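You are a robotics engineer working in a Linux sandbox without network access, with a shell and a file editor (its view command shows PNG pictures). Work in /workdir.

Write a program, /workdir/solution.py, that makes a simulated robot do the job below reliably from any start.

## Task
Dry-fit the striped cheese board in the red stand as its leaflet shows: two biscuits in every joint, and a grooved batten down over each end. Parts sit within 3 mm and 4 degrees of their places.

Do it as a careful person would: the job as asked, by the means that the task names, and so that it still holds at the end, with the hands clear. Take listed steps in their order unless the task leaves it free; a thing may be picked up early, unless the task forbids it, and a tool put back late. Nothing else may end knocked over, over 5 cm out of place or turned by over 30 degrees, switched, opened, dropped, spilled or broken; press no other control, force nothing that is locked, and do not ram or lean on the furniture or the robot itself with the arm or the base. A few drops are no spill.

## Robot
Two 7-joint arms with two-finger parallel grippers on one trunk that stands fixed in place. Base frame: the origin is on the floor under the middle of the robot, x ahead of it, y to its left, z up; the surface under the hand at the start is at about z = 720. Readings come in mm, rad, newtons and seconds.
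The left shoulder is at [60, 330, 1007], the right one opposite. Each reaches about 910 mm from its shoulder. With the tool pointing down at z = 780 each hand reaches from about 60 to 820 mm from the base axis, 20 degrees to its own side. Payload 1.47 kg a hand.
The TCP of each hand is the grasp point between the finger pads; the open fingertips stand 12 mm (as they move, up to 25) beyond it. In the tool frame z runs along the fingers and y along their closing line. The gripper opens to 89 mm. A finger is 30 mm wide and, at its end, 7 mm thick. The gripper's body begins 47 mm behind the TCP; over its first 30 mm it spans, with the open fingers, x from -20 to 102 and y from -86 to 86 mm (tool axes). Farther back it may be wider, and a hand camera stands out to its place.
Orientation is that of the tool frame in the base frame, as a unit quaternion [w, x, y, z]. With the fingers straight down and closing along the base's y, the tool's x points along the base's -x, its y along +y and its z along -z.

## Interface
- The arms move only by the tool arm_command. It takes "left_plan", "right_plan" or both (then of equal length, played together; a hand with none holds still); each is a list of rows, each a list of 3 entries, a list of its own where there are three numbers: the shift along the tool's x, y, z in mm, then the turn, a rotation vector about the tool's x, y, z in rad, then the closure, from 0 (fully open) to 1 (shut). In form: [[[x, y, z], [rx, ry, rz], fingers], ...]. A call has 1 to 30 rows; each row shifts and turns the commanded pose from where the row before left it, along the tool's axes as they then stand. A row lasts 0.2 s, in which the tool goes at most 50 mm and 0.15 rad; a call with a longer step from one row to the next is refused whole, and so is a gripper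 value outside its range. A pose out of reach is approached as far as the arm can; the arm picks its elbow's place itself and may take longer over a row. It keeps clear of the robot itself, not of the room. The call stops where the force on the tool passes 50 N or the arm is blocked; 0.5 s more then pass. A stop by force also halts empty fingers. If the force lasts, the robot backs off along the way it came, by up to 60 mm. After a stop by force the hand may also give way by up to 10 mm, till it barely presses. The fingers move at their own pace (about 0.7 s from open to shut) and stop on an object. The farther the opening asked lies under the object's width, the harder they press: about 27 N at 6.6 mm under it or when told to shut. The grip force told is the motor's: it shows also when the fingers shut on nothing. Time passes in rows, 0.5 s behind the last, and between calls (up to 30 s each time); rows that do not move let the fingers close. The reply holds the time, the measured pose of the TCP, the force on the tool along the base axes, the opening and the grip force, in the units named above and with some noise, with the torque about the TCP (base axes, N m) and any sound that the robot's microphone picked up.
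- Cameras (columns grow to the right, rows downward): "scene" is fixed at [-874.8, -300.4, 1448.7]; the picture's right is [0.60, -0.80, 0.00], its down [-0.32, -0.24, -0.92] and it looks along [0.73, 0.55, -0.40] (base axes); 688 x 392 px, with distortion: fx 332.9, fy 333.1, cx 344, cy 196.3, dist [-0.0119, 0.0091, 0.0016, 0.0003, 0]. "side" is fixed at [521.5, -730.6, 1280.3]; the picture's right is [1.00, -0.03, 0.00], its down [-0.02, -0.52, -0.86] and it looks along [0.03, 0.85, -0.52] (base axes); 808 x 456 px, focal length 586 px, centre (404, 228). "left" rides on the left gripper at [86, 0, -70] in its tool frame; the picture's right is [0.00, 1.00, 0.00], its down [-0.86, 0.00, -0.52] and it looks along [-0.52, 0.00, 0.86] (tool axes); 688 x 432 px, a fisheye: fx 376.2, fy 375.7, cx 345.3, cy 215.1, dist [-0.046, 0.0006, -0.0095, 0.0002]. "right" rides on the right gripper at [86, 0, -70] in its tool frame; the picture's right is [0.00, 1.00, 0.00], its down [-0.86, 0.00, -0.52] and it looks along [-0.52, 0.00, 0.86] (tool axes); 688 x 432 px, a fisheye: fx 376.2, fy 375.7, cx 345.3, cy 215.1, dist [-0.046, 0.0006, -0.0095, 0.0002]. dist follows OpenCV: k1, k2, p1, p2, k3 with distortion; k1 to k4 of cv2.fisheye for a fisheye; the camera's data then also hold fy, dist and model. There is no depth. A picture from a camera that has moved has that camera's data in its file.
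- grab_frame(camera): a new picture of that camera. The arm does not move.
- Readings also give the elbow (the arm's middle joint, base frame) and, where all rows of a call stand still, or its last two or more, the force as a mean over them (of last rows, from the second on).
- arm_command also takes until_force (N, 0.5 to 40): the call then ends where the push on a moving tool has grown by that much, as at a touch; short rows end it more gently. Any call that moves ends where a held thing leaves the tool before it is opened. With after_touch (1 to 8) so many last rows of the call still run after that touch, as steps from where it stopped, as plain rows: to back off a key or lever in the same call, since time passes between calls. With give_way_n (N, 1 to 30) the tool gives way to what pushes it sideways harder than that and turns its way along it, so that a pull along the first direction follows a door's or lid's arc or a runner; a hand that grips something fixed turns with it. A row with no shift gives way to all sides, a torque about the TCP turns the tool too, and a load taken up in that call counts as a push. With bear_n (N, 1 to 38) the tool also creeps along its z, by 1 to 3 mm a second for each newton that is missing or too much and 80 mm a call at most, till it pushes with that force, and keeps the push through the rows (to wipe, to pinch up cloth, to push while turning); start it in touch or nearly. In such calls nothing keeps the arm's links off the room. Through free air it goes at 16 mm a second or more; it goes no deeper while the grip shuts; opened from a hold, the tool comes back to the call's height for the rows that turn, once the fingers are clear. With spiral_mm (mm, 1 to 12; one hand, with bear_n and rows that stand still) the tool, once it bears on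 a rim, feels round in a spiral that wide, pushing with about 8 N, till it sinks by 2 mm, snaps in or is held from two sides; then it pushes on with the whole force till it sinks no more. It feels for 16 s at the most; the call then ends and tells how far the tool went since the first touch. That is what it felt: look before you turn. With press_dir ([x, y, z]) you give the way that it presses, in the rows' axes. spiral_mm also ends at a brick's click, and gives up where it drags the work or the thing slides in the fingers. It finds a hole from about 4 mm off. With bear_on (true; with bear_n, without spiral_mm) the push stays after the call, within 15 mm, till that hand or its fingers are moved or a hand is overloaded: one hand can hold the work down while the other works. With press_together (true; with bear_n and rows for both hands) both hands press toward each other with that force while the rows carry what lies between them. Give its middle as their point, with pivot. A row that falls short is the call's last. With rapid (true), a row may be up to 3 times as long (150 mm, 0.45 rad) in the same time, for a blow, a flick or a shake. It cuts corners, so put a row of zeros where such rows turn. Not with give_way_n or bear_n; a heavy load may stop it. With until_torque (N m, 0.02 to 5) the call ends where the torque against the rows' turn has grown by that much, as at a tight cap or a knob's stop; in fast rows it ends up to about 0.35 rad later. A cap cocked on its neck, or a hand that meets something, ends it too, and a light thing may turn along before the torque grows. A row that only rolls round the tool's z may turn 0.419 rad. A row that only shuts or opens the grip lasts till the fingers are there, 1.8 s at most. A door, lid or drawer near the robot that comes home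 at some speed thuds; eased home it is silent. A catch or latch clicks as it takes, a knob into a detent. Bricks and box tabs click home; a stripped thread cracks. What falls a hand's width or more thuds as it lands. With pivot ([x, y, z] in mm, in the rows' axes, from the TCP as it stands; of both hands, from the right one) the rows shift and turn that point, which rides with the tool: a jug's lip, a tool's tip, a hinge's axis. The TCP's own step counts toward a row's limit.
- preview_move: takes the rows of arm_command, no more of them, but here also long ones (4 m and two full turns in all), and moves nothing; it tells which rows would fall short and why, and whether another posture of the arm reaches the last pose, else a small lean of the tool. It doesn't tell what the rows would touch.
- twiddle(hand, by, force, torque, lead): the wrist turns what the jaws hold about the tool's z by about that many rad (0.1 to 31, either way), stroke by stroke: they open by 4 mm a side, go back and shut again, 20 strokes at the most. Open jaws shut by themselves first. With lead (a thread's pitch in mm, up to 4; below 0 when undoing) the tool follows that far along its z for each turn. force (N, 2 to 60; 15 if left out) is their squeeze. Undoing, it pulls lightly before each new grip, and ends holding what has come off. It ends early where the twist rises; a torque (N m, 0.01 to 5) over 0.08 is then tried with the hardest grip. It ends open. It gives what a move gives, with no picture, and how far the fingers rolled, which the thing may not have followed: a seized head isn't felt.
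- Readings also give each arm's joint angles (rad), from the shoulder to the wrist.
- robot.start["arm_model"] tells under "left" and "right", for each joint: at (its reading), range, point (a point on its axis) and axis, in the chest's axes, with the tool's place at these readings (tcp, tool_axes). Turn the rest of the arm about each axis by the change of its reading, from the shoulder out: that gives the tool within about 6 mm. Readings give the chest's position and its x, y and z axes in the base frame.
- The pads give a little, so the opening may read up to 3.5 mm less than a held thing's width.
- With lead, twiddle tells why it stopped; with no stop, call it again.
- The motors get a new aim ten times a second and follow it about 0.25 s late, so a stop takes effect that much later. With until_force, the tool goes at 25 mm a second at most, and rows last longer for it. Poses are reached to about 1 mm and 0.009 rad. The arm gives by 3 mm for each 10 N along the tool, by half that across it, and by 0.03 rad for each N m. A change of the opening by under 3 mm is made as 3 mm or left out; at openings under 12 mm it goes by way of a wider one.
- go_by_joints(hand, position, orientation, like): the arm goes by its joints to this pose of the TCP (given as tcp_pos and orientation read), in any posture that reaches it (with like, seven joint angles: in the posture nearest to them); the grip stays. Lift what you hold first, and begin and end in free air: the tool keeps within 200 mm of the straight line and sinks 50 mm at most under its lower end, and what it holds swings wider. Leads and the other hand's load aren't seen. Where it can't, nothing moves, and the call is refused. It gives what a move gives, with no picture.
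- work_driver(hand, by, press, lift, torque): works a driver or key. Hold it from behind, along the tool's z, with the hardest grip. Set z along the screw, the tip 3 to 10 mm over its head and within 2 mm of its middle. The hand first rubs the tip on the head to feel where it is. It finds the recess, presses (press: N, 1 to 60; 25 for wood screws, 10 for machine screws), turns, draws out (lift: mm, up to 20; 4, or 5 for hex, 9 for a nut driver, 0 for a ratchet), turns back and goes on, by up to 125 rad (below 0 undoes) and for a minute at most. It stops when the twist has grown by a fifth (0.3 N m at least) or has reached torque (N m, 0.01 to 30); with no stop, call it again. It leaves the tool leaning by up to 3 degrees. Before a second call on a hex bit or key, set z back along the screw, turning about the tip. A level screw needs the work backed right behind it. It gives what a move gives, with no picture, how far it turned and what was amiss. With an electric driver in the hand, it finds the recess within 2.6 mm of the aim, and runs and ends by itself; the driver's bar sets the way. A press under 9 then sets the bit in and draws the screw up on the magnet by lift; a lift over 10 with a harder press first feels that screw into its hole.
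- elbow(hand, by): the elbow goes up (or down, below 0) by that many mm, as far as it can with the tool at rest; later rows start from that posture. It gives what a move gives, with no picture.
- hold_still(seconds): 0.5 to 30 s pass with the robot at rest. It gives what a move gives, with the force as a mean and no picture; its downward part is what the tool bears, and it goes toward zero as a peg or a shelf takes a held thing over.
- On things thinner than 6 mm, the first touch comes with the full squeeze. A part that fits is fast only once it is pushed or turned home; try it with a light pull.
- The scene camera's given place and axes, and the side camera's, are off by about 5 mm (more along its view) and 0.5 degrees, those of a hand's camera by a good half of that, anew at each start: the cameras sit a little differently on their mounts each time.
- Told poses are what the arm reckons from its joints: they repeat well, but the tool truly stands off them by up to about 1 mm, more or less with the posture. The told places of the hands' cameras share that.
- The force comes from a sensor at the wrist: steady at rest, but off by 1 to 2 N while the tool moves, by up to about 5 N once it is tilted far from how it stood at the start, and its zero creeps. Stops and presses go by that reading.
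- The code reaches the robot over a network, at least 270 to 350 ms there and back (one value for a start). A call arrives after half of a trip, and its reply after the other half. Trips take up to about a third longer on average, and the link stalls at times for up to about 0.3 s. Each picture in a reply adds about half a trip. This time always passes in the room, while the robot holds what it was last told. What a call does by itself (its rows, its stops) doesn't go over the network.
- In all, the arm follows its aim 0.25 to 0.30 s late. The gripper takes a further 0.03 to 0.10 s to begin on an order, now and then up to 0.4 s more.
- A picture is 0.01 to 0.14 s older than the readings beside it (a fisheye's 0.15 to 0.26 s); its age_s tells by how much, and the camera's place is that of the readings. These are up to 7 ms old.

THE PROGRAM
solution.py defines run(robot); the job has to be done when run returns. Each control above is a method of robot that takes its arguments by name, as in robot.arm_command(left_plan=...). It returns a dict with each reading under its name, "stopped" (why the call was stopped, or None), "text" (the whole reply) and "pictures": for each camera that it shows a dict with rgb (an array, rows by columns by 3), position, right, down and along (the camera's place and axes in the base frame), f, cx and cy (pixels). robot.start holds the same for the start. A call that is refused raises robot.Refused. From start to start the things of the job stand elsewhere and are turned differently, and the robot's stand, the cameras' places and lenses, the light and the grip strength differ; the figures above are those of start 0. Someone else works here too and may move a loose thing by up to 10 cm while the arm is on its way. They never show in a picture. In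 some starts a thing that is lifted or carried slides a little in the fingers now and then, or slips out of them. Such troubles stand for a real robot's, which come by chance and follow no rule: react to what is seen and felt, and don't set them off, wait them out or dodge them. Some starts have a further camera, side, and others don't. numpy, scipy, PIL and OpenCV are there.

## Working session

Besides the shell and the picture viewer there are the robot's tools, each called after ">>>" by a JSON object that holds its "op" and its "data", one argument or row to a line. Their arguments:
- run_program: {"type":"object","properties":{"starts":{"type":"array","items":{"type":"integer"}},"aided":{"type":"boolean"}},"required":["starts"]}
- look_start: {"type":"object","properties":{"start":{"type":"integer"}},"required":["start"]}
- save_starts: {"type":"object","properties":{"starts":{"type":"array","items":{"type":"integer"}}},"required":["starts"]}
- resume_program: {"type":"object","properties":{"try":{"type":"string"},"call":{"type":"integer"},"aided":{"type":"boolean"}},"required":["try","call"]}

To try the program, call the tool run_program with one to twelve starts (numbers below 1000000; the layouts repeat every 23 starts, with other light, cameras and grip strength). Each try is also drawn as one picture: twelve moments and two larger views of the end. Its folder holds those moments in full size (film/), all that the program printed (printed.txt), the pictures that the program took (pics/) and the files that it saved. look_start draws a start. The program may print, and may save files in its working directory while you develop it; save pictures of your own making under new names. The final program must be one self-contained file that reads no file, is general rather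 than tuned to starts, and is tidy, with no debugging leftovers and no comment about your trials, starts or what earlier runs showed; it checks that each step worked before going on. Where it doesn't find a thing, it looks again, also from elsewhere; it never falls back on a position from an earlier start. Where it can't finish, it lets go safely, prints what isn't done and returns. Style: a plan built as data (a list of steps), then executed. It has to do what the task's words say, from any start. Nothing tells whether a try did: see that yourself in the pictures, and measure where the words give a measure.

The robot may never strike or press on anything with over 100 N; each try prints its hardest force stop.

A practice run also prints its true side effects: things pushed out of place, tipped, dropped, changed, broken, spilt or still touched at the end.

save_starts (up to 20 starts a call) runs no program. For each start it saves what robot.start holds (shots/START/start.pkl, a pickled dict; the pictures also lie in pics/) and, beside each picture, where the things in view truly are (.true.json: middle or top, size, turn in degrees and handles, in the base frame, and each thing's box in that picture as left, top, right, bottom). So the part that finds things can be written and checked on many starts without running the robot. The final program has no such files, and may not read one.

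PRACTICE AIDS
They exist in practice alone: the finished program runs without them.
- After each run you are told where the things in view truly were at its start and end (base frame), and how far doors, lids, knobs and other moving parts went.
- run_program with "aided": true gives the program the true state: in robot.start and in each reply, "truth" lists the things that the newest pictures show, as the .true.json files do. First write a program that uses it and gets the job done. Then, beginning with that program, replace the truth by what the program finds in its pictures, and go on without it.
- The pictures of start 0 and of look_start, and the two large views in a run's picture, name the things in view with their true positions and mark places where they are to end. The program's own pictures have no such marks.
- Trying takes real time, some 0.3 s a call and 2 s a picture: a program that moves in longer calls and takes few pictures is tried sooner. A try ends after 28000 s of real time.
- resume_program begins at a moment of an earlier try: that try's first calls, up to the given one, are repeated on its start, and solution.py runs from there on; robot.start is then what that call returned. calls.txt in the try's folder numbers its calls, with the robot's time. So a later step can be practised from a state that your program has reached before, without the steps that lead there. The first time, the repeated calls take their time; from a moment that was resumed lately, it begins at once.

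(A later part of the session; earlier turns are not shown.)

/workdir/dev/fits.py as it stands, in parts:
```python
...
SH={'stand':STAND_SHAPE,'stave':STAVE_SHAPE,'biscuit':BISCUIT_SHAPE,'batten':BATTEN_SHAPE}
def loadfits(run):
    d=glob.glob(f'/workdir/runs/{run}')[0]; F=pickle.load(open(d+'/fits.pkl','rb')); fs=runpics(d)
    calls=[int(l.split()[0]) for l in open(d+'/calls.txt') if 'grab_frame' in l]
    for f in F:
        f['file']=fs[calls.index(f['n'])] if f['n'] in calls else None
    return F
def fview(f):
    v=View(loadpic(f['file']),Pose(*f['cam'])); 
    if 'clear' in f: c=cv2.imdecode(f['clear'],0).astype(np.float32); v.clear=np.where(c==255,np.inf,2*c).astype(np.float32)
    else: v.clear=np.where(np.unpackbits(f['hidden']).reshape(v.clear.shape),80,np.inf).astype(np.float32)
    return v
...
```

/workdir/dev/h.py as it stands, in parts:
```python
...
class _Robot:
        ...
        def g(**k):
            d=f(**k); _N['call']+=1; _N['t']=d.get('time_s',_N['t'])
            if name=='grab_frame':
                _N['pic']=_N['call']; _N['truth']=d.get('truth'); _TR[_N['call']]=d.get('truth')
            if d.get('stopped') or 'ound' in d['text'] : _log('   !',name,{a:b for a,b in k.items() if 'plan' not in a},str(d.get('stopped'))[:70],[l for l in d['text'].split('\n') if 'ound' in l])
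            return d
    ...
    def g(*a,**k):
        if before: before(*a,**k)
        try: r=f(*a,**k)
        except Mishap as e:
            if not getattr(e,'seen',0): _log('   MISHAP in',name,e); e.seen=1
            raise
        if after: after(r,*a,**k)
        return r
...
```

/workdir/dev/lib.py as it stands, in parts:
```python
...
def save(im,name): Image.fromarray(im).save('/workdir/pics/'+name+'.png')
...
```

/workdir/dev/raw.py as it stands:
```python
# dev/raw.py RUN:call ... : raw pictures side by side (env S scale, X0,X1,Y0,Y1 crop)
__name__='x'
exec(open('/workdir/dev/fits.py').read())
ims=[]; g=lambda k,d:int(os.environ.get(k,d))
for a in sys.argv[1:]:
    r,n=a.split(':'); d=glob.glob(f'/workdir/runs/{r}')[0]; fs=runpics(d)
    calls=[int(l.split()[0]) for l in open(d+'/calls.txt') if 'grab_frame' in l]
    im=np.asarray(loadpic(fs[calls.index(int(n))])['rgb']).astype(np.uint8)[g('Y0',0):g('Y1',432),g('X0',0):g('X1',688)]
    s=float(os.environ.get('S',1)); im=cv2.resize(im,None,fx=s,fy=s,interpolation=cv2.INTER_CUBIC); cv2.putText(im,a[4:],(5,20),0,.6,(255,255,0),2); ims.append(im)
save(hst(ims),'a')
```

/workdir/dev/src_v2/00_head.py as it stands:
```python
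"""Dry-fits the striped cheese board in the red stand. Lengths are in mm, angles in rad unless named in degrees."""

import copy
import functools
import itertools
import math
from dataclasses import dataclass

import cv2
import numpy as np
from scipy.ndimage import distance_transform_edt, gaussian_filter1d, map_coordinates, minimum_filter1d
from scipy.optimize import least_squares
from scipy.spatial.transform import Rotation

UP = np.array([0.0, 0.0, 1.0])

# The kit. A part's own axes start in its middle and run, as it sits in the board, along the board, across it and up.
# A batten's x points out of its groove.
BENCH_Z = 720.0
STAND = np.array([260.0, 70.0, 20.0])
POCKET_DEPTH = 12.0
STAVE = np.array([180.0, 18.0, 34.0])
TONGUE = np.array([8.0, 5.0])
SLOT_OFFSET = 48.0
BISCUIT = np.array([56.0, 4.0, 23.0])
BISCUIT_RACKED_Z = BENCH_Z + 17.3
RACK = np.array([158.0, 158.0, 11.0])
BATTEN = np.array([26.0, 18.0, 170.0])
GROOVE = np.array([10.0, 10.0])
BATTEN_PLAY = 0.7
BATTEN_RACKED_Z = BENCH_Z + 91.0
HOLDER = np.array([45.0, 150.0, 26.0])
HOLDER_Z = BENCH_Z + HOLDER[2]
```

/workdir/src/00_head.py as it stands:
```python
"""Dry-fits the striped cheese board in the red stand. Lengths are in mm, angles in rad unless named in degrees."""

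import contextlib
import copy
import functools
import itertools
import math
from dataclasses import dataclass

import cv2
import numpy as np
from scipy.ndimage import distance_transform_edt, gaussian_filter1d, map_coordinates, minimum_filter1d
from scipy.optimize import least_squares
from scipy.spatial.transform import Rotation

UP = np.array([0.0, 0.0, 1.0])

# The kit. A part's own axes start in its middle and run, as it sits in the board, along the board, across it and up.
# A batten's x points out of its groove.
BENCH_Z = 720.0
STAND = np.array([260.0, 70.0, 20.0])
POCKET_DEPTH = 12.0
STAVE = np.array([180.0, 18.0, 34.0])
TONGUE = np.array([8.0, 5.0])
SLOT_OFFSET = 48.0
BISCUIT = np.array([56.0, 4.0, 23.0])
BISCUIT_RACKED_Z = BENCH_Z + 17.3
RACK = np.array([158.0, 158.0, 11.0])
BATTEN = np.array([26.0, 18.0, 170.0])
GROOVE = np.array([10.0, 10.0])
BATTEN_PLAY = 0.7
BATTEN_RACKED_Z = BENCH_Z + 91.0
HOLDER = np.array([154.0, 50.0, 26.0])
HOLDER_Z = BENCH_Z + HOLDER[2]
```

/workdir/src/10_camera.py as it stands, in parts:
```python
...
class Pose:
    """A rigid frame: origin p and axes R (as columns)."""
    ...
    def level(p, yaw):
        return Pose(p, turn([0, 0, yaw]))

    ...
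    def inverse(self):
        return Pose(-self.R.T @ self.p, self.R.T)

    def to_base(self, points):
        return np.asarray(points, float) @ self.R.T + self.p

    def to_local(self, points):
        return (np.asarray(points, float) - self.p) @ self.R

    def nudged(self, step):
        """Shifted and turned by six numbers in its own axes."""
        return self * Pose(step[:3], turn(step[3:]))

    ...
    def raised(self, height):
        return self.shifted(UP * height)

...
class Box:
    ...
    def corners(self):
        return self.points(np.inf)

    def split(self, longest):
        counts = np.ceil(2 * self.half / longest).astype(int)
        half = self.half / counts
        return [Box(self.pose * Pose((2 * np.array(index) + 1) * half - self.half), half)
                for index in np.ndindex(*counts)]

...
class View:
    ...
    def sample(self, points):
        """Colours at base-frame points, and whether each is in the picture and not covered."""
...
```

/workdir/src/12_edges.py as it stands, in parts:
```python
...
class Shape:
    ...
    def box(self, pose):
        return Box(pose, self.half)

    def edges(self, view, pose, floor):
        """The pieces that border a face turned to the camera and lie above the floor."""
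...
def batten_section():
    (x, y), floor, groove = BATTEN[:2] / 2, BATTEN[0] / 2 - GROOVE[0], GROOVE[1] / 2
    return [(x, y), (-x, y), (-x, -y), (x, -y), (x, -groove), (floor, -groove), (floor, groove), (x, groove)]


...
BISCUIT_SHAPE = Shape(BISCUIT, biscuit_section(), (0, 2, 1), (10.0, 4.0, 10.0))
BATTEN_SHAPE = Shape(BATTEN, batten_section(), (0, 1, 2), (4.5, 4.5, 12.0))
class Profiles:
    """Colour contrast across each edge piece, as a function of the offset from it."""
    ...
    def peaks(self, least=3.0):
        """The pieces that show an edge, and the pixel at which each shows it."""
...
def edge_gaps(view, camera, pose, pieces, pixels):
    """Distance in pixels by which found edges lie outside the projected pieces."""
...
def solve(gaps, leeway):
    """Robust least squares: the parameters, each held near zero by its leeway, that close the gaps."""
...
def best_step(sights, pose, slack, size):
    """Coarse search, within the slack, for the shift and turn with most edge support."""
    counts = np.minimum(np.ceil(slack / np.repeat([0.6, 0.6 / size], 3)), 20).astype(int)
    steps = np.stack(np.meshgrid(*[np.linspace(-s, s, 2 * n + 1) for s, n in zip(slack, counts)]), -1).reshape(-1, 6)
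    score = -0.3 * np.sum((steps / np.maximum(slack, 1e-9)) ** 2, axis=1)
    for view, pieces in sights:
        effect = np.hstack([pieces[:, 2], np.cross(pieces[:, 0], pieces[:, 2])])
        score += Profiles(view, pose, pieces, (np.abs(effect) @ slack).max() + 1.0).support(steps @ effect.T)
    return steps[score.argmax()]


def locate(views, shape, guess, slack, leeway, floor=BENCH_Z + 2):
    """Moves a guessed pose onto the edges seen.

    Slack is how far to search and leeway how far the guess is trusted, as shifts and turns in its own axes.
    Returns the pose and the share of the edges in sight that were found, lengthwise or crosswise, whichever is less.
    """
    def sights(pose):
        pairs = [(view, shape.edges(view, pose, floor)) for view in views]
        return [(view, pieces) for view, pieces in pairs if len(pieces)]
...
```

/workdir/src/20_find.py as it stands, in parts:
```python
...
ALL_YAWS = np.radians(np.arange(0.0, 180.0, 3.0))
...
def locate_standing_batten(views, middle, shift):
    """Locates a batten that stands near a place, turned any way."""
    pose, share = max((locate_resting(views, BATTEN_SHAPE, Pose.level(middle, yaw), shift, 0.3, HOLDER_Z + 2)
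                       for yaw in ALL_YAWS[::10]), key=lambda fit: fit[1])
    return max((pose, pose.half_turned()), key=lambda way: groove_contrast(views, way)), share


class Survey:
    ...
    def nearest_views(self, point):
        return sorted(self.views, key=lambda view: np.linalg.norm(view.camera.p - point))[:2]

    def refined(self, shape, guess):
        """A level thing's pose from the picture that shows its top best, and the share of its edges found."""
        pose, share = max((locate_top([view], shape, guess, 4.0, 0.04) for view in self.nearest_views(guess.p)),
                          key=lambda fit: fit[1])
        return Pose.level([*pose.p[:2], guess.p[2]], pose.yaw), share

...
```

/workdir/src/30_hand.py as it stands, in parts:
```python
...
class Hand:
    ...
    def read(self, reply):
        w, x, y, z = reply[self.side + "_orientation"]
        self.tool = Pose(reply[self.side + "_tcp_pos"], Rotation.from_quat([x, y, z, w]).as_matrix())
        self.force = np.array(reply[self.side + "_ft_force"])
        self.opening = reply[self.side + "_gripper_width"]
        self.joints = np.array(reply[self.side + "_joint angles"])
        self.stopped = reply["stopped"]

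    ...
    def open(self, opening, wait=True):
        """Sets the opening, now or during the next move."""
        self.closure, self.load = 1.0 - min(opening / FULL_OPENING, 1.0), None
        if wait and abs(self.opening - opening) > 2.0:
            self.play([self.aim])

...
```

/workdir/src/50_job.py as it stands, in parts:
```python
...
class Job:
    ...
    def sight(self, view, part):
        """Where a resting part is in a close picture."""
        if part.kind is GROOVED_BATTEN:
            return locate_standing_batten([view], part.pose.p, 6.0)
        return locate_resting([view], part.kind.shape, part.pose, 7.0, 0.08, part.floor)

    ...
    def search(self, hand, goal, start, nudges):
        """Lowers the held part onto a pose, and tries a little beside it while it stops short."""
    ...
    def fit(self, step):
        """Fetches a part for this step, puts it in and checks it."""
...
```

View /workdir/pics/b.png

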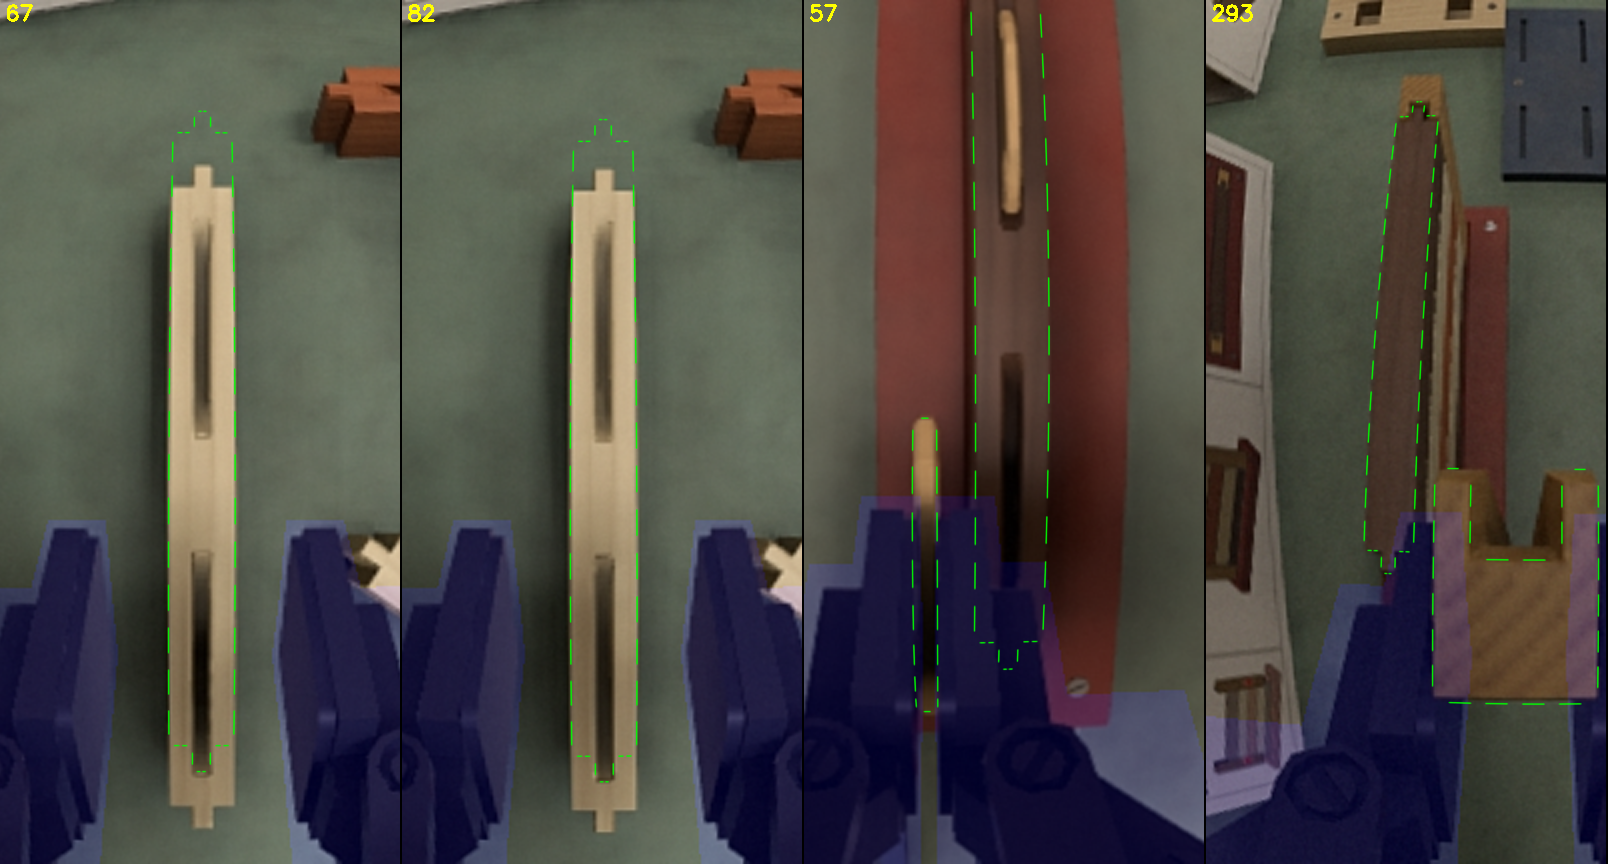

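```bash
cd /workdir; cat > dev/rect.py <<'E'
__name__='x'
exec(open('/workdir/dev/fits.py').read())
ims=[]
for a in sys.argv[1:]:
    r,n=a.split(':'); F=loadfits(r)
    f=max([f for f in F if f['n']==int(n) and f['shape']=='batten'],key=lambda f:f['q']); v=fview(f); P=Pose(*f['pose'])
    y,x=np.meshgrid(np.arange(-14,14,.1),np.arange(20,-18,-.1))
    im=v.sample(P.to_base(np.stack([x,y,np.full_like(x,85.)],-1)))[0].clip(0,255).astype(np.uint8).copy()
    for X in (13,3,-13): cv2.line(im,(0,int((20-X)*10)),(30,int((20-X)*10)),(0,255,255),1);cv2.line(im,(250,int((20-X)*10)),(280,int((20-X)*10)),(0,255,255),1)
    for Y in (-9,-5,5,9): cv2.line(im,(int((Y+14)*10),20),(int((Y+14)*10),50),(0,255,255),1)
    cv2.putText(im,a[9:],(5,15),0,.5,(255,255,0),1); print(a,P.to_local(v.camera.p),f['q']); ims.append(im)
save(hst(ims),'a')
E
python3 dev/rect.py 015_start49:270 015_start38:293 015_start46:293 015_start38:281 015_start49:272 015_start41:271
```

```text
015_start49:270 [  3.62  -0.31 256.07] 0.875
015_start38:293 [-32.81  -0.05 247.96] 1.0
015_start46:293 [ -1.32  -0.6  233.  ] 1.0
015_start38:281 [  0.79 -18.2  250.99] 1.0
015_start49:272 [  0.55 -15.57 250.44] 1.0
015_start41:271 [ -0.58  -0.77 172.31] 0.5
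```

View /workdir/pics/a.png

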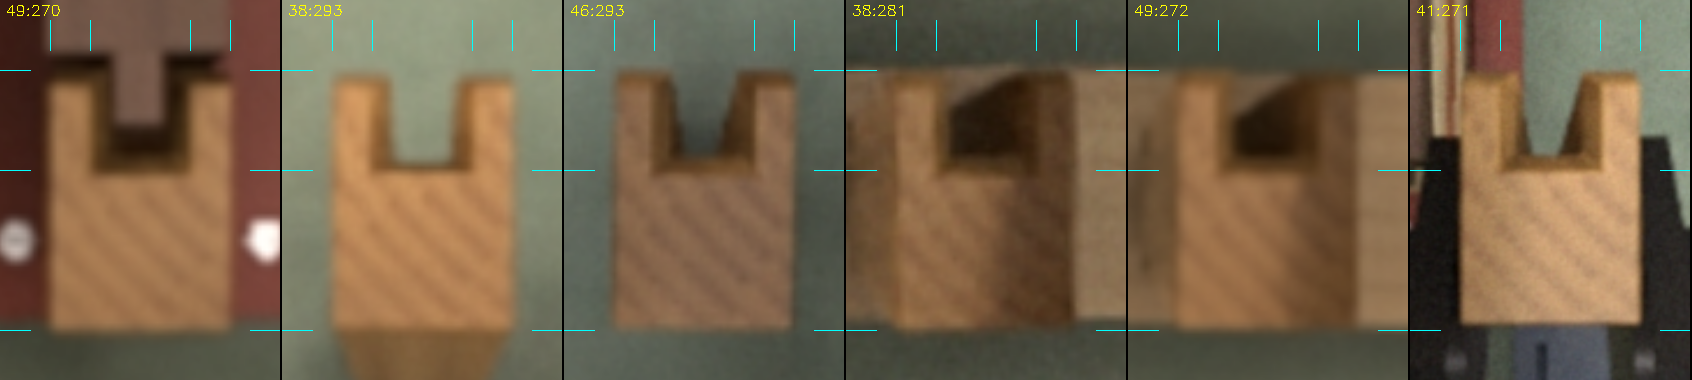

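```bash
cd /workdir; cat > dev/held.py <<'E'
import glob,re,sys,numpy as np,collections
R=collections.defaultdict(list)
for d in sorted(sum([glob.glob(f'/workdir/runs/{r}_*') for r in sys.argv[1:]],[])):
    L=open(d+'/log.txt').read().split('\n')
    for i,l in enumerate(L):
        if ' aim d' in l:
            n=l.split()[0]; fs=[x for x in L[max(0,i-8):i] if ' fit ' in x and x.split()[0]==n][:-1]
            if not fs: continue
            f=fs[-1]; m=re.search(r'fit (\w+) pic \d+ d\[(.*?)\] r\[(.*?)\] q([\d.]+)',f)
            R[m[1]].append((float(m[4]),np.fromstring(m[2],sep=' '),np.fromstring(m[3],sep=' '),d.split('/')[-1]+':'+n,len(fs)))
for k,v in R.items():
    print(k,len(v),np.histogram([x[0] for x in v],[0,.01,.4,.6,.8,1.01])[0])
    for q,d,r,n,c in v:
        if (q<0.5 and not (k=='stave' and q==0)) or (q>0 and np.abs(d).max()>2): print('   ',n,q,d,r,c)
    print('   zero',[x[3] for x in v if x[0]==0][:30])
E
python3 dev/held.py 013 014 015
```

```text
Traceback (most recent call last):
  File "/workdir/dev/held.py", line 4, in <module>
    L=open(d+'/log.txt').read().split('\n')
      ~~~~^^^^^^^^^^^^^^
FileNotFoundError: [Errno 2] No such file or directory: '/workdir/runs/014_start0/log.txt'
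```

```bash
cd /workdir; python3 dev/held.py 013 015
```

```text
stave 79 [ 2  0  0 41 36]
   zero ['015_start26:129', '015_start49:121']
biscuit 125 [ 1  0 46  4 74]
    015_start38:171 0.0 [8.1 0.  0.2] [-0. -0.  0.] 1
   zero ['015_start38:171']
batten 31 [ 2  1 15 11  2]
    015_start33:257 0.0 [0. 0. 0.] [0. 0. 0.] 1
    015_start33:278 0.0 [0. 0. 0.] [0. 0. 0.] 1
    015_start38:300 0.43 [0.5 0.4 0.5] [-0.  0. -2.] 1
    015_start41:310 0.29 [ 1.6 -0.2 -0.2] [0. 0. 7.] 1
   zero ['015_start33:257', '015_start33:278']
```

```bash
cd /workdir; grep -A12 -B8 "^ 171.*aim" runs/015_start38/log.txt | grep -v "settle\|arm_command" | cut -c1-110; S=3 W=330 H=700 python3 dev/fits.py 015_start38 171 $(grep "fit biscuit" runs/015_start38/log.txt | awk '{print $1}' | awk '$1>171' | head -1)  ; cp pics/a.png pics/a1.png; S=3 X0=290 X1=400 Y0=120 Y1=353 python3 dev/raw.py 015_start38:171 015_start42:57 015_start38:$(grep -B3 " aim d" runs/015_start38/log.txt | grep "fit biscuit" | awk '{print $1}' | awk '$1<171' | tail -1);  python3 -c "
from PIL import Image; import numpy as np
Image.fromarray(np.hstack([np.asarray(Image.open('pics/'+n+'.png').convert('RGB'))[:699] for n in ('a1','a')])).save('pics/b.png')"
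```

```text
 164  304.1   take biscuit [592.8 -97.4 737.3] yaw -90.3 right tilt 0
 165  306.3     travel right [ 593.7 -110.1  785.1] az90 pi0 le40 miss 1.2 q [ 0.5  0.6 -0.4  1.9  1.2  1.  -2
 166  306.3       fit biscuit pic 166 d[-0.6 -0.   1.5] r[-0. -0.  7.] q1.00 
 167  308.8     feel False [ 0.9  0.4 -0.1] f [-0.4  0.  -0.1] w 15.8
 168  310.1     shut w 4.0 f [-0.3  0.1  0. ] err [0.9 0.3 0.1]
 170  314.1     travel right [725.   38.9 915.9] az90 pi0 le40 miss 1.1 q [ 0.5  1.  -0.3  0.9  1.   1.2 -1.6]
 171  314.1       fit biscuit pic 171 d[8.1 0.  0.2] r[-0. -0.  0.] q0.00 
 171  314.1       fit stave pic 171 d[ 0.  -2.  -0.9] r[ 0.  0. -1.] q1.00 
 171  314.1    aim d[-0.   1.9  0. ] r[-0. -0. -1.]
 175  322.9     feel True [0.5 0.1 5.1] f [-0.5 -0.3 -0.3] w 4.0
 175  322.9    lower -> -0.8
 178  327.8     travel right [637.4   3.8 898.3] az90 pi0 le40 miss 0.8 q [ 0.6  0.6 -0.4  1.5  1.1  1.1 -1.8]
 179  327.8       fit stave pic 179 d[-0.2 -2.3 -0.4] r[-0.  0. -1.] q0.85 
 179  327.8       fit biscuit pic 179 d[-0.6 -1.1  0.3] r[20. 18. -1.] q0.94 
 179  327.8    check [0.6 1.1 0.3]
 179  327.8 STEP stave 4, the maple stave
 181  336.4     travel left [604.8 166.1 846. ] az-101 pi0 le38 miss 2.2 q [-0.2  0.6  0.3  1.8  0.6  1.  -2. 
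 182  336.4       fit stave pic 182 d[ 1.2 -0.6  0. ] r[-0. -1. -2.] q1.00 
 182  336.4   take maple stave [593.7 120.9 737. ] yaw 79.0 left tilt 0
```

View /workdir/pics/b.png

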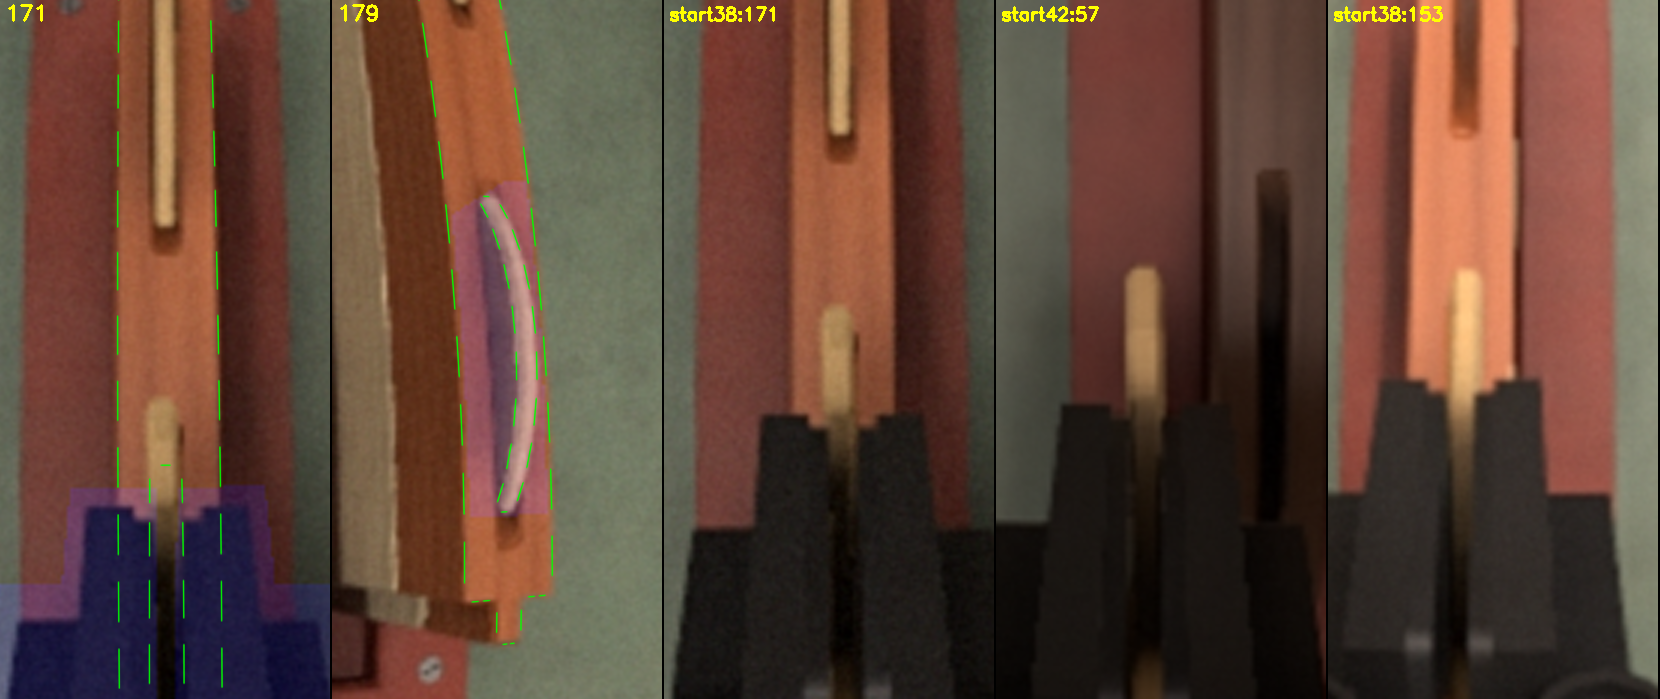

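```bash
cd /workdir; cp -r src dev/src_v3; python3 - <<'E'
import re
def sub(f,a,b,n=1):
    s=open('src/'+f).read(); assert s.count(a)>=1,(f,a); open('src/'+f,'w').write(s.replace(a,b) if n==0 else s.replace(a,b,n))
sub('00_head.py','GROOVE = np.array([10.0, 10.0])\n','GROOVE = np.array([10.2, 10.0])  # at the ends, where it flares\nLIP_CHAMFER = 1.3\n')
sub('12_edges.py','''    (x, y), floor, groove = BATTEN[:2] / 2, BATTEN[0] / 2 - GROOVE[0], GROOVE[1] / 2
    return [(x, y), (-x, y), (-x, -y), (x, -y), (x, -groove), (floor, -groove), (floor, groove), (x, groove)]
''','''    (x, y), lip, floor, groove = BATTEN[:2] / 2, BATTEN[0] / 2 - LIP_CHAMFER, BATTEN[0] / 2 - GROOVE[0], GROOVE[1] / 2
    return [(lip, y), (-x, y), (-x, -y), (lip, -y), (lip, -groove), (floor, -groove), (floor, groove), (lip, groove)]
''')
sub('12_edges.py','np.repeat([0.6, 0.6 / size], 3)), 20)','np.repeat([0.6, 0.6 / size], 3)), [45, 20, 20, 20, 20, 20])')
s=open('src/12_edges.py').read()
a=s.index('def locate(views')
s=s[:a]+'''def locate(views, shape, guess, slack, leeway, floor=BENCH_Z + 2, whole=True):
    """Moves a guessed pose onto the edges seen.

    Slack is how far to search and leeway how far the guess is trusted, as shifts and turns in its own axes.
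    Returns the pose and the share of the edges in sight that were found, lengthwise or crosswise, whichever is less.
    Unless the whole pose is asked for, the ends may be out of sight.
    """
    def sights(pose):
        pairs = [(view, shape.edges(view, pose, floor)) for view in views]
        return [(view, pieces) for view, pieces in pairs if len(pieces)]

    slack = np.array(slack, float)
    step = best_step(sights(guess), guess, slack, shape.half.max())
    for reach in (1.5, 1.2, 0.9):
        pose, searched = guess.nudged(step), step * (slack > 0)
        profiles = [Profiles(view, pose, pieces, reach) for view, pieces in sights(pose)]
        found = [(profile.view, *profile.peaks()) for profile in profiles]
        if not found:
            return guess, 0.0

        def gaps(x):
            moved = guess.nudged(searched + x[:6])
            return np.concatenate([edge_gaps(view, view.camera, moved, pieces, pixels) - x[6]
                                   for view, pieces, pixels in found])

        change = solve(gaps, [*leeway, 0.2])
        step = searched + change[:6]
    matched = np.concatenate([pieces for _, pieces, _ in found])[np.abs(gaps(change)) < 1.2]
    in_sight = np.concatenate([profile.in_sight() for profile in profiles])
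    found, sought = (np.bincount(np.abs(pieces[:, 1, 0]) > 1e-6, minlength=2) for pieces in (matched, in_sight))
    crosswise, lengthwise = found / np.maximum(sought, 1)
    if not whole and (crosswise < 0.4 or sought[0] < 2):
        return guess.nudged(step * [0, 1, 1, 1, 1, 1]), lengthwise * (sought[1] > 5)
    return guess.nudged(step), min(crosswise, lengthwise)


def best_fit(fits):
    return max(fits, key=lambda fit: fit[1])


def locate_resting(views, shape, guess, shift, twist, floor=BENCH_Z + 2, whole=True):
    """Locates a thing that rests at a known height and may only be shifted, and twisted about the vertical."""
    upright = np.abs(guess.R[2]) > 0.7
    slack = [*np.where(upright, 0.0, shift), *np.where(upright, twist, 0.0)]
    leeway = [*np.where(upright, 1.0, 2.0), *np.where(upright, max(twist, 0.004) / 2, 0.002)]
    return locate(views, shape, guess, slack, leeway, floor, whole)


def locate_top(views, shape, guess, shift, twist, whole=True):
    """Locates a resting thing by the edges of its top alone."""
    return locate_resting(views, shape, guess, shift, twist, shape.box(guess).corners()[:, 2].max() - 6.0, whole)


def locate_held(view, shape, expected):
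    """Locates a gripped thing, which can only have slid or turned in the plane of the finger pads. The camera sees
    just the tip of a biscuit and the upper end of a batten."""
    if shape is BISCUIT_SHAPE:
        pose, share = locate([view], shape, expected, [8, 0, 0, 0, 0, 0], [4, 0.5, 0.3, 0.003, 0.003, 0.005])
        return pose if share > 0.4 else expected, 1.0
    if shape is BATTEN_SHAPE:
        guesses = [expected.raised(-drop) for drop in range(0, 50, 8)]
        return best_fit(locate([view], shape, guess, [8, 0, 4, 0, 0, 0], [4, 0.5, 4, 0.002, 0.002, 0.01], guess.p[2] + 75.0)
                        for guess in guesses)
    pose, share = locate([view], shape, expected, [3, 0, 0, 0, 0, 0], [2, 0.5, 0.3, 0.003, 0.003, 0.005])
    if share > 0.6 and abs(expected.to_local(pose.p)[0]) < 1.2:
        return expected, share
    return locate([view], shape, expected, [10, 0, 6, 0, 0.06, 0], [5, 0.5, 4, 0.003, 0.04, 0.005], whole=False)


'''
open('src/12_edges.py','w').write(s)
sub('20_find.py','''    pose, share = max((locate_resting(views, BATTEN_SHAPE, Pose.level(middle, yaw), shift, 0.3, HOLDER_Z + 2)
                       for yaw in ALL_YAWS[::10]), key=lambda fit: fit[1])''','''    pose, share = best_fit(locate_resting(views, BATTEN_SHAPE, Pose.level(middle, yaw), shift, 0.3, HOLDER_Z + 2)
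                           for yaw in ALL_YAWS[::10])''')
sub('20_find.py','''        pose, share = max((locate_top([view], shape, guess, 4.0, 0.04) for view in self.nearest_views(guess.p)),
                          key=lambda fit: fit[1])''','''        pose, share = best_fit(locate_top([view], shape, guess, (22.0, 4.0, 4.0), 0.04) for view in self.nearest_views(guess.p))''')
E
cat > dev/t15.py <<'E'
# re-run held fits and stand fits on logged aim pictures
__name__='x'
exec(open('/workdir/dev/fits.py').read())
import re
for d in sorted(glob.glob('/workdir/runs/015_*')+glob.glob('/workdir/runs/013_*')):
    r=d.split('/')[-1]; F=loadfits(r); aims={int(l.split()[0]) for l in open(d+'/log.txt') if ' aim d' in l}
    for n in sorted(aims):
        fs=[f for f in F if f['n']==n]; f=fs[0]
        if f['shape']=='batten' or (f['shape']=='stave' and f['q']==0):
            v=fview(f); g=Pose(*f['guess']); p,q=locate_held(v,SH[f['shape']],g); e=g.inverse()*p
            print(r[4:],n,f['shape'],'old',g.to_local(f['pose'][0]).round(1),'%.2f'%f['q'],'new',e.p.round(1),(1000*Rotation.from_matrix(e.R).as_rotvec()).round(),'%.2f'%q)
E
cat dev/env.py | head -20; python3 dev/t15.py
```

```text
import sys,glob,pickle,json,os,time; sys.path.insert(0,'/workdir/dev')
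from lib import *
np.set_printoptions(precision=2,suppress=True,linewidth=170)
exec(compile(''.join(open(f).read() for f in sorted(glob.glob('/workdir/src/*.py'))),'sol','exec'))
def q2R(q): return Rotation.from_quat([q[1],q[2],q[3],q[0]]).as_matrix()
def runpics(d): return [f for f in sorted(glob.glob(d+'/pics/*.png')) if not os.path.basename(f).startswith('000')]
def base(view,s=2):
    im=view.rgb.copy(); im[...,2]+=40*np.isfinite(view.clear)
    return cv2.resize(np.clip(im,0,255).astype(np.uint8),None,fx=s,fy=s,interpolation=cv2.INTER_CUBIC)
def draw(view,pose,shape,im=None,s=2,c=(0,255,0),floor=722):
    if im is None: im=base(view,s)
    pieces=shape.edges(view,pose,floor)
    a=view.project(pose.to_base(pieces[:,0]-.6*pieces[:,1])); b=view.project(pose.to_base(pieces[:,0]+.6*pieces[:,1]))
    for i in range(len(a)):
        cv2.line(im,tuple((((a[i]+.5)*s-.5)*16).astype(int)),tuple((((b[i]+.5)*s-.5)*16).astype(int)),c,1,cv2.LINE_AA,4)
    return im
def truth(s):
    seen={}
    for f in glob.glob(f'/workdir/shots/{s}/pics/*.true.json'):
        for t in json.load(open(f))['things']: seen[(t['name'],tuple(t['centre']))]=t
start1 236 batten old [-0.8 -0.2  0.3] 0.50 new [ -8.9  -0.1 -50. ] [ 0.  0. 16.] 0.71
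start1 277 batten old [-1.  -0.2  0.8] 0.67 new [-0.8 -0.2  0.6] [ 0. -0. -3.] 1.00
start4 231 batten old [-0.6  0.2  0.5] 0.50 new [-0.5  0.2 -0.2] [ -0.   1. -14.] 1.00
start4 263 batten old [-0.8  0.3  0.2] 0.57 new [-0.4  0.3  0.2] [-0. -0. -7.] 0.71
start9 234 batten old [-0.1  0.   0.2] 0.50 new [0.1 0.  0.2] [-0. -0.  1.] 1.00
start9 271 batten old [0.1 0.2 0.4] 0.67 new [ -4.2   0.3 -39.8] [-0.  0. -1.] 0.75
start23 255 batten old [-0.5 -0.   1.4] 0.50 new [  1.9   0.9 -17.2] [-1.  0.  1.] 0.71
start23 293 batten old [ 0.6 -0.1 -0.2] 0.83 new [  3.1  -1.  -21. ] [ 1.  0. -4.] 0.75
start23 337 batten old [ 0.6  0.2 -0.2] 0.57 new [ -6.3   1.  -48.8] [-1.  0.  1.] 0.71
start23 408 batten old [ 0.3  0.1 -0. ] 0.67 new [ -6.7   0.7 -47. ] [-1. -0.  5.] 0.75
start26 129 stave old [ 0.   0.1 -0. ] 0.00 new [ 0.   0.1 -0.2] [-0.  8. -3.] 1.00
start26 255 batten old [0.3 0.3 1.4] 0.62 new [0.3 0.3 1.3] [-1. -2.  3.] 0.62
start26 296 batten old [-1.5 -0.2  0.1] 0.62 new [-1.5 -0.2  0.1] [0. 0. 1.] 1.00
start28 281 batten old [-0.3  0.5  1.3] 0.57 new [  1.6  -0.5 -26.7] [ 1. -0. -5.] 0.75
start28 315 batten old [-0.7  0.1  0.7] 0.67 new [  1.8   0.1 -30.1] [-0.  0. -8.] 0.83
start33 257 batten old [0. 0. 0.] 0.00 new [  3.2   0.1 -29.1] [-0. -0. -5.] 1.00
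start33 278 batten old [0. 0. 0.] 0.00 new [  3.7  -0.1 -29. ] [ 0. -0.  8.] 1.00
start36 251 batten old [-0.6  0.1  0.3] 0.50 new [-0.4  0.1  0. ] [-0. -0. -7.] 1.00
start36 285 batten old [-0.  -0.1  0.6] 0.67 new [  1.   -0.2 -38.2] [ 1. -0. -2.] 0.83
start38 263 batten old [ 0.9  0.1 -0.2] 0.50 new [ 0.9  0.1 -0.3] [-0.  1. -1.] 1.00
start38 300 batten old [0.5 0.4 0.5] 0.43 new [0.6 0.3 0.7] [-1. -0. -3.] 0.71
start40 256 batten old [-0.2 -0.1  0.6] 0.57 new [  2.1   0.5 -15.8] [-1.  0.  6.] 0.83
start40 294 batten old [-0.4 -0.3  0.5] 0.67 new [  1.4   1.3 -30.3] [-1.  0. -5.] 0.71
start41 271 batten old [-0.7  0.1  0.9] 0.50 new [ -4.1  -0.1 -31.1] [ 0.  0. 11.] 0.75
start41 310 batten old [ 1.6 -0.2 -0.2] 0.29 new [ 2.  -0.2 -0.3] [0. 0. 8.] 0.86
start41 408 batten old [-0.8  0.2  0.9] 0.50 new [ -6.2   0.6 -43.9] [-1.  0. -4.] 0.71
start43 275 batten old [-0.8  0.3  0.4] 0.50 new [-0.6  0.3  0.4] [-0. -0. -2.] 0.83
start43 313 batten old [-0.9 -0.3  1.9] 0.67 new [-0.7 -0.3  1.8] [ 1.  0. -5.] 0.67
start46 264 batten old [-0.7  0.   0.6] 0.50 new [ -6.2   0.4 -42.9] [-0.  0. -3.] 0.71
start46 301 batten old [-0.6 -0.1  0.7] 0.86 new [ -3.1  -0.6 -28.4] [1. 0. 7.] 0.75
start49 121 stave old [0.  0.1 0.1] 0.00 new [0.  0.  0.8] [-0. -4. -4.] 1.00
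start49 256 batten old [0.6 0.3 0.6] 0.75 new [0.6 0.4 0.6] [-1. -2. -1.] 0.88
start49 294 batten old [-0.8 -0.1  0.4] 0.62 new [  7.   -0.5 -48.9] [ 1. -0. -5.] 0.88
```

```bash
cd /workdir; python3 - <<'E'
def sub(f,a,b,n=1):
    s=open('src/'+f).read(); assert s.count(a)>=1,(f,a); open('src/'+f,'w').write(s.replace(a,b) if n==0 else s.replace(a,b,n))
sub('12_edges.py','''def locate_resting(''','''def edge_strength(views, shape, pose, floor):
    """How sharply the pictures show the edges of a thing at this pose."""
    sights = [(view, shape.edges(view, pose, floor)) for view in views]
    return sum(np.log1p(Profiles(view, pose, pieces, 0.45).contrast.max(1) / 6.0).sum() for view, pieces in sights if len(pieces))


def locate_resting(''')
sub('12_edges.py','''        guesses = [expected.raised(-drop) for drop in range(0, 50, 8)]
        return best_fit(locate([view], shape, guess, [8, 0, 4, 0, 0, 0], [4, 0.5, 4, 0.002, 0.002, 0.01], guess.p[2] + 75.0)
                        for guess in guesses)
''','''        fits = [locate([view], shape, guess, [8, 0, 4, 0, 0, 0], [4, 0.5, 4, 0.002, 0.002, 0.01], guess.p[2] + 75.0)
                for guess in (expected.raised(-drop) for drop in range(0, 50, 8))]
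        if DEBUG: print([(round(f[0].p[2]-expected.p[2]), round(edge_strength([view], shape, f[0], f[0].p[2] + 82.0))) for f in fits])
        return max(fits, key=lambda fit: edge_strength([view], shape, fit[0], fit[0].p[2] + 82.0))
''')
E
sed -i 's/^import re/import re; DEBUG=1/' dev/t15.py; python3 dev/t15.py | grep -v stave | paste - - | sed 's/old.*new//' | cut -c1-150
```

```text
[(0, 67), (0, 67), (-15, 35), (-24, 14), (-39, 14), (-50, 17), (-50, 17)]	start1 236 batten  [-0.8 -0.2  0.3] [ 0. -0. 11.] 0.50
[(1, 56), (1, 55), (-16, 21), (-16, 21), (-35, 18), (-46, 14), (-52, 16)]	start1 277 batten  [-0.6 -0.1  0.9] [ 0. -0. -4.] 0.50
[(0, 68), (0, 68), (0, 68), (-32, 15), (-32, 15), (-36, 15), (-53, 22)]	start4 231 batten  [-0.5  0.2 -0.2] [ -0.   1. -14.] 1.00
[(0, 56), (0, 56), (0, 55), (-20, 16), (-28, 15), (-40, 12), (-53, 17)]	start4 263 batten  [-0.3  0.3  0.4] [-0. -0. -8.] 0.57
[(0, 56), (0, 56), (-12, 20), (-23, 13), (-33, 11), (-44, 18), (-54, 21)]	start9 234 batten  [0.1 0.  0.2] [-0. -0.  1.] 1.00
[(1, 55), (1, 55), (0, 54), (-26, 17), (-35, 14), (-40, 12), (-51, 17)]	start9 271 batten  [0.7 0.2 0.6] [-0. -0. -4.] 0.33
[(1, 59), (1, 59), (-17, 19), (-17, 19), (-41, 16), (-43, 16), (-56, 23)]	start23 255 batten  [-0.3 -0.   1.3] [ 0. -0.  1.] 0.67
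[(0, 47), (0, 47), (0, 48), (-21, 14), (-25, 10), (-41, 11), (-53, 15)]	start23 293 batten  [ 1.8 -0.1 -0. ] [ 0.  0. -1.] 0.33
[(0, 50), (0, 50), (-7, 27), (-24, 16), (-26, 10), (-44, 15), (-49, 16)]	start23 337 batten  [1.8 0.2 0. ] [-0.  0. -6.] 0.33
[(0, 47), (0, 47), (0, 51), (-20, 17), (-33, 12), (-43, 13), (-47, 13)]	start23 408 batten  [ 2.1  0.1 -0.1] [-0.  0.  1.] 0.43
[(1, 71), (1, 71), (-18, 27), (-30, 16), (-33, 18), (-34, 19), (-51, 12)]	start26 255 batten  [0.3 0.3 1.3] [-1. -2.  3.] 0.62
[(0, 73), (0, 73), (0, 73), (-16, 21), (-36, 23), (-42, 22), (-50, 23)]	start26 296 batten  [-1.5 -0.2  0.1] [0. 0. 1.] 1.00
[(1, 64), (1, 64), (-20, 19), (-20, 19), (-27, 18), (-37, 15), (-44, 17)]	start28 281 batten  [-0.6  0.5  1.1] [-0. -0. -6.] 0.71
[(0, 56), (0, 56), (-8, 32), (-30, 14), (-32, 14), (-43, 16), (-43, 16)]	start28 315 batten  [-0.6  0.1  0.5] [-0.  0. -2.] 0.50
[(-9, 36), (-8, 28), (-16, 39), (-29, 32), (-29, 32), (-29, 32), (-43, 24)]	start33 257 batten  [ -0.  -0. -16.] [0. 0. 0.] 0.00
[(-10, 41), (-8, 28), (-16, 37), (-29, 33), (-29, 33), (-29, 33), (-51, 28)]	start33 278 batten  [ 5.4  0.3 -9.7] [-0. -0.  4.] 0.44
[(0, 53), (0, 53), (0, 53), (-18, 18), (-37, 13), (-49, 18), (-48, 15)]	start36 251 batten  [-0.4  0.1  0. ] [-0. -0. -7.] 1.00
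[(1, 51), (1, 52), (-11, 20), (-14, 19), (-38, 14), (-43, 15), (-53, 17)]	start36 285 batten  [ 0.7 -0.1  0.8] [0. 0. 5.] 0.33
[(0, 70), (0, 70), (0, 70), (-28, 16), (-37, 18), (-37, 18), (-55, 30)]	start38 263 batten  [ 0.9  0.1 -0.3] [-0.  1. -1.] 1.00
[(1, 63), (0, 56), (-13, 22), (-23, 20), (-21, 18), (-46, 14), (-46, 14)]	start38 300 batten  [0.6 0.3 0.7] [-1. -0. -3.] 0.71
[(0, 60), (0, 60), (-16, 19), (-16, 18), (-38, 16), (-41, 15), (-53, 21)]	start40 256 batten  [-0.1 -0.1  0.4] [ 0. -0.  8.] 0.57
[(1, 55), (1, 55), (0, 53), (-16, 17), (-30, 20), (-49, 17), (-49, 17)]	start40 294 batten  [ 0.4 -0.3  1. ] [0. 0. 1.] 0.50
[(1, 59), (1, 59), (-19, 20), (-24, 16), (-31, 14), (-40, 14), (-53, 25)]	start41 271 batten  [-0.5  0.1  0.8] [-0. -0.  4.] 0.67
[(0, 69), (0, 69), (-13, 24), (-16, 23), (-37, 17), (-46, 16), (-56, 24)]	start41 310 batten  [ 2.  -0.2 -0.3] [0. 0. 8.] 0.86
[(1, 58), (1, 58), (-18, 19), (-18, 19), (-34, 11), (-44, 16), (-52, 22)]	start41 408 batten  [-0.7  0.2  0.8] [-0.  0. -3.] 0.67
[(0, 57), (0, 57), (0, 57), (-22, 14), (-28, 15), (-45, 16), (-53, 22)]	start43 275 batten  [-0.6  0.3  0.3] [-0. -0.  0.] 0.83
[(2, 51), (2, 47), (-8, 28), (-17, 16), (-17, 15), (-42, 14), (-42, 14)]	start43 313 batten  [ 0.4 -0.3  2. ] [ 0.  0. -5.] 0.33
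[(1, 55), (1, 55), (-15, 17), (-19, 19), (-32, 13), (-43, 14), (-52, 19)]	start46 264 batten  [-0.5  0.1  0.5] [-0. -0.  1.] 0.67
[(1, 59), (1, 59), (-8, 21), (-28, 15), (-28, 14), (-47, 16), (-51, 20)]	start46 301 batten  [ 0.2 -0.1  1.3] [ 0. -0. 11.] 0.57
[(1, 68), (1, 68), (-13, 25), (-30, 23), (-34, 19), (-36, 15), (-46, 12)]	start49 256 batten  [0.6 0.4 0.6] [-1. -2. -1.] 0.88
[(0, 70), (0, 70), (-19, 29), (-31, 15), (-29, 20), (-38, 23), (-49, 27)]	start49 294 batten  [-0.9 -0.2  0.4] [ 0.  1. -3.] 0.75
```

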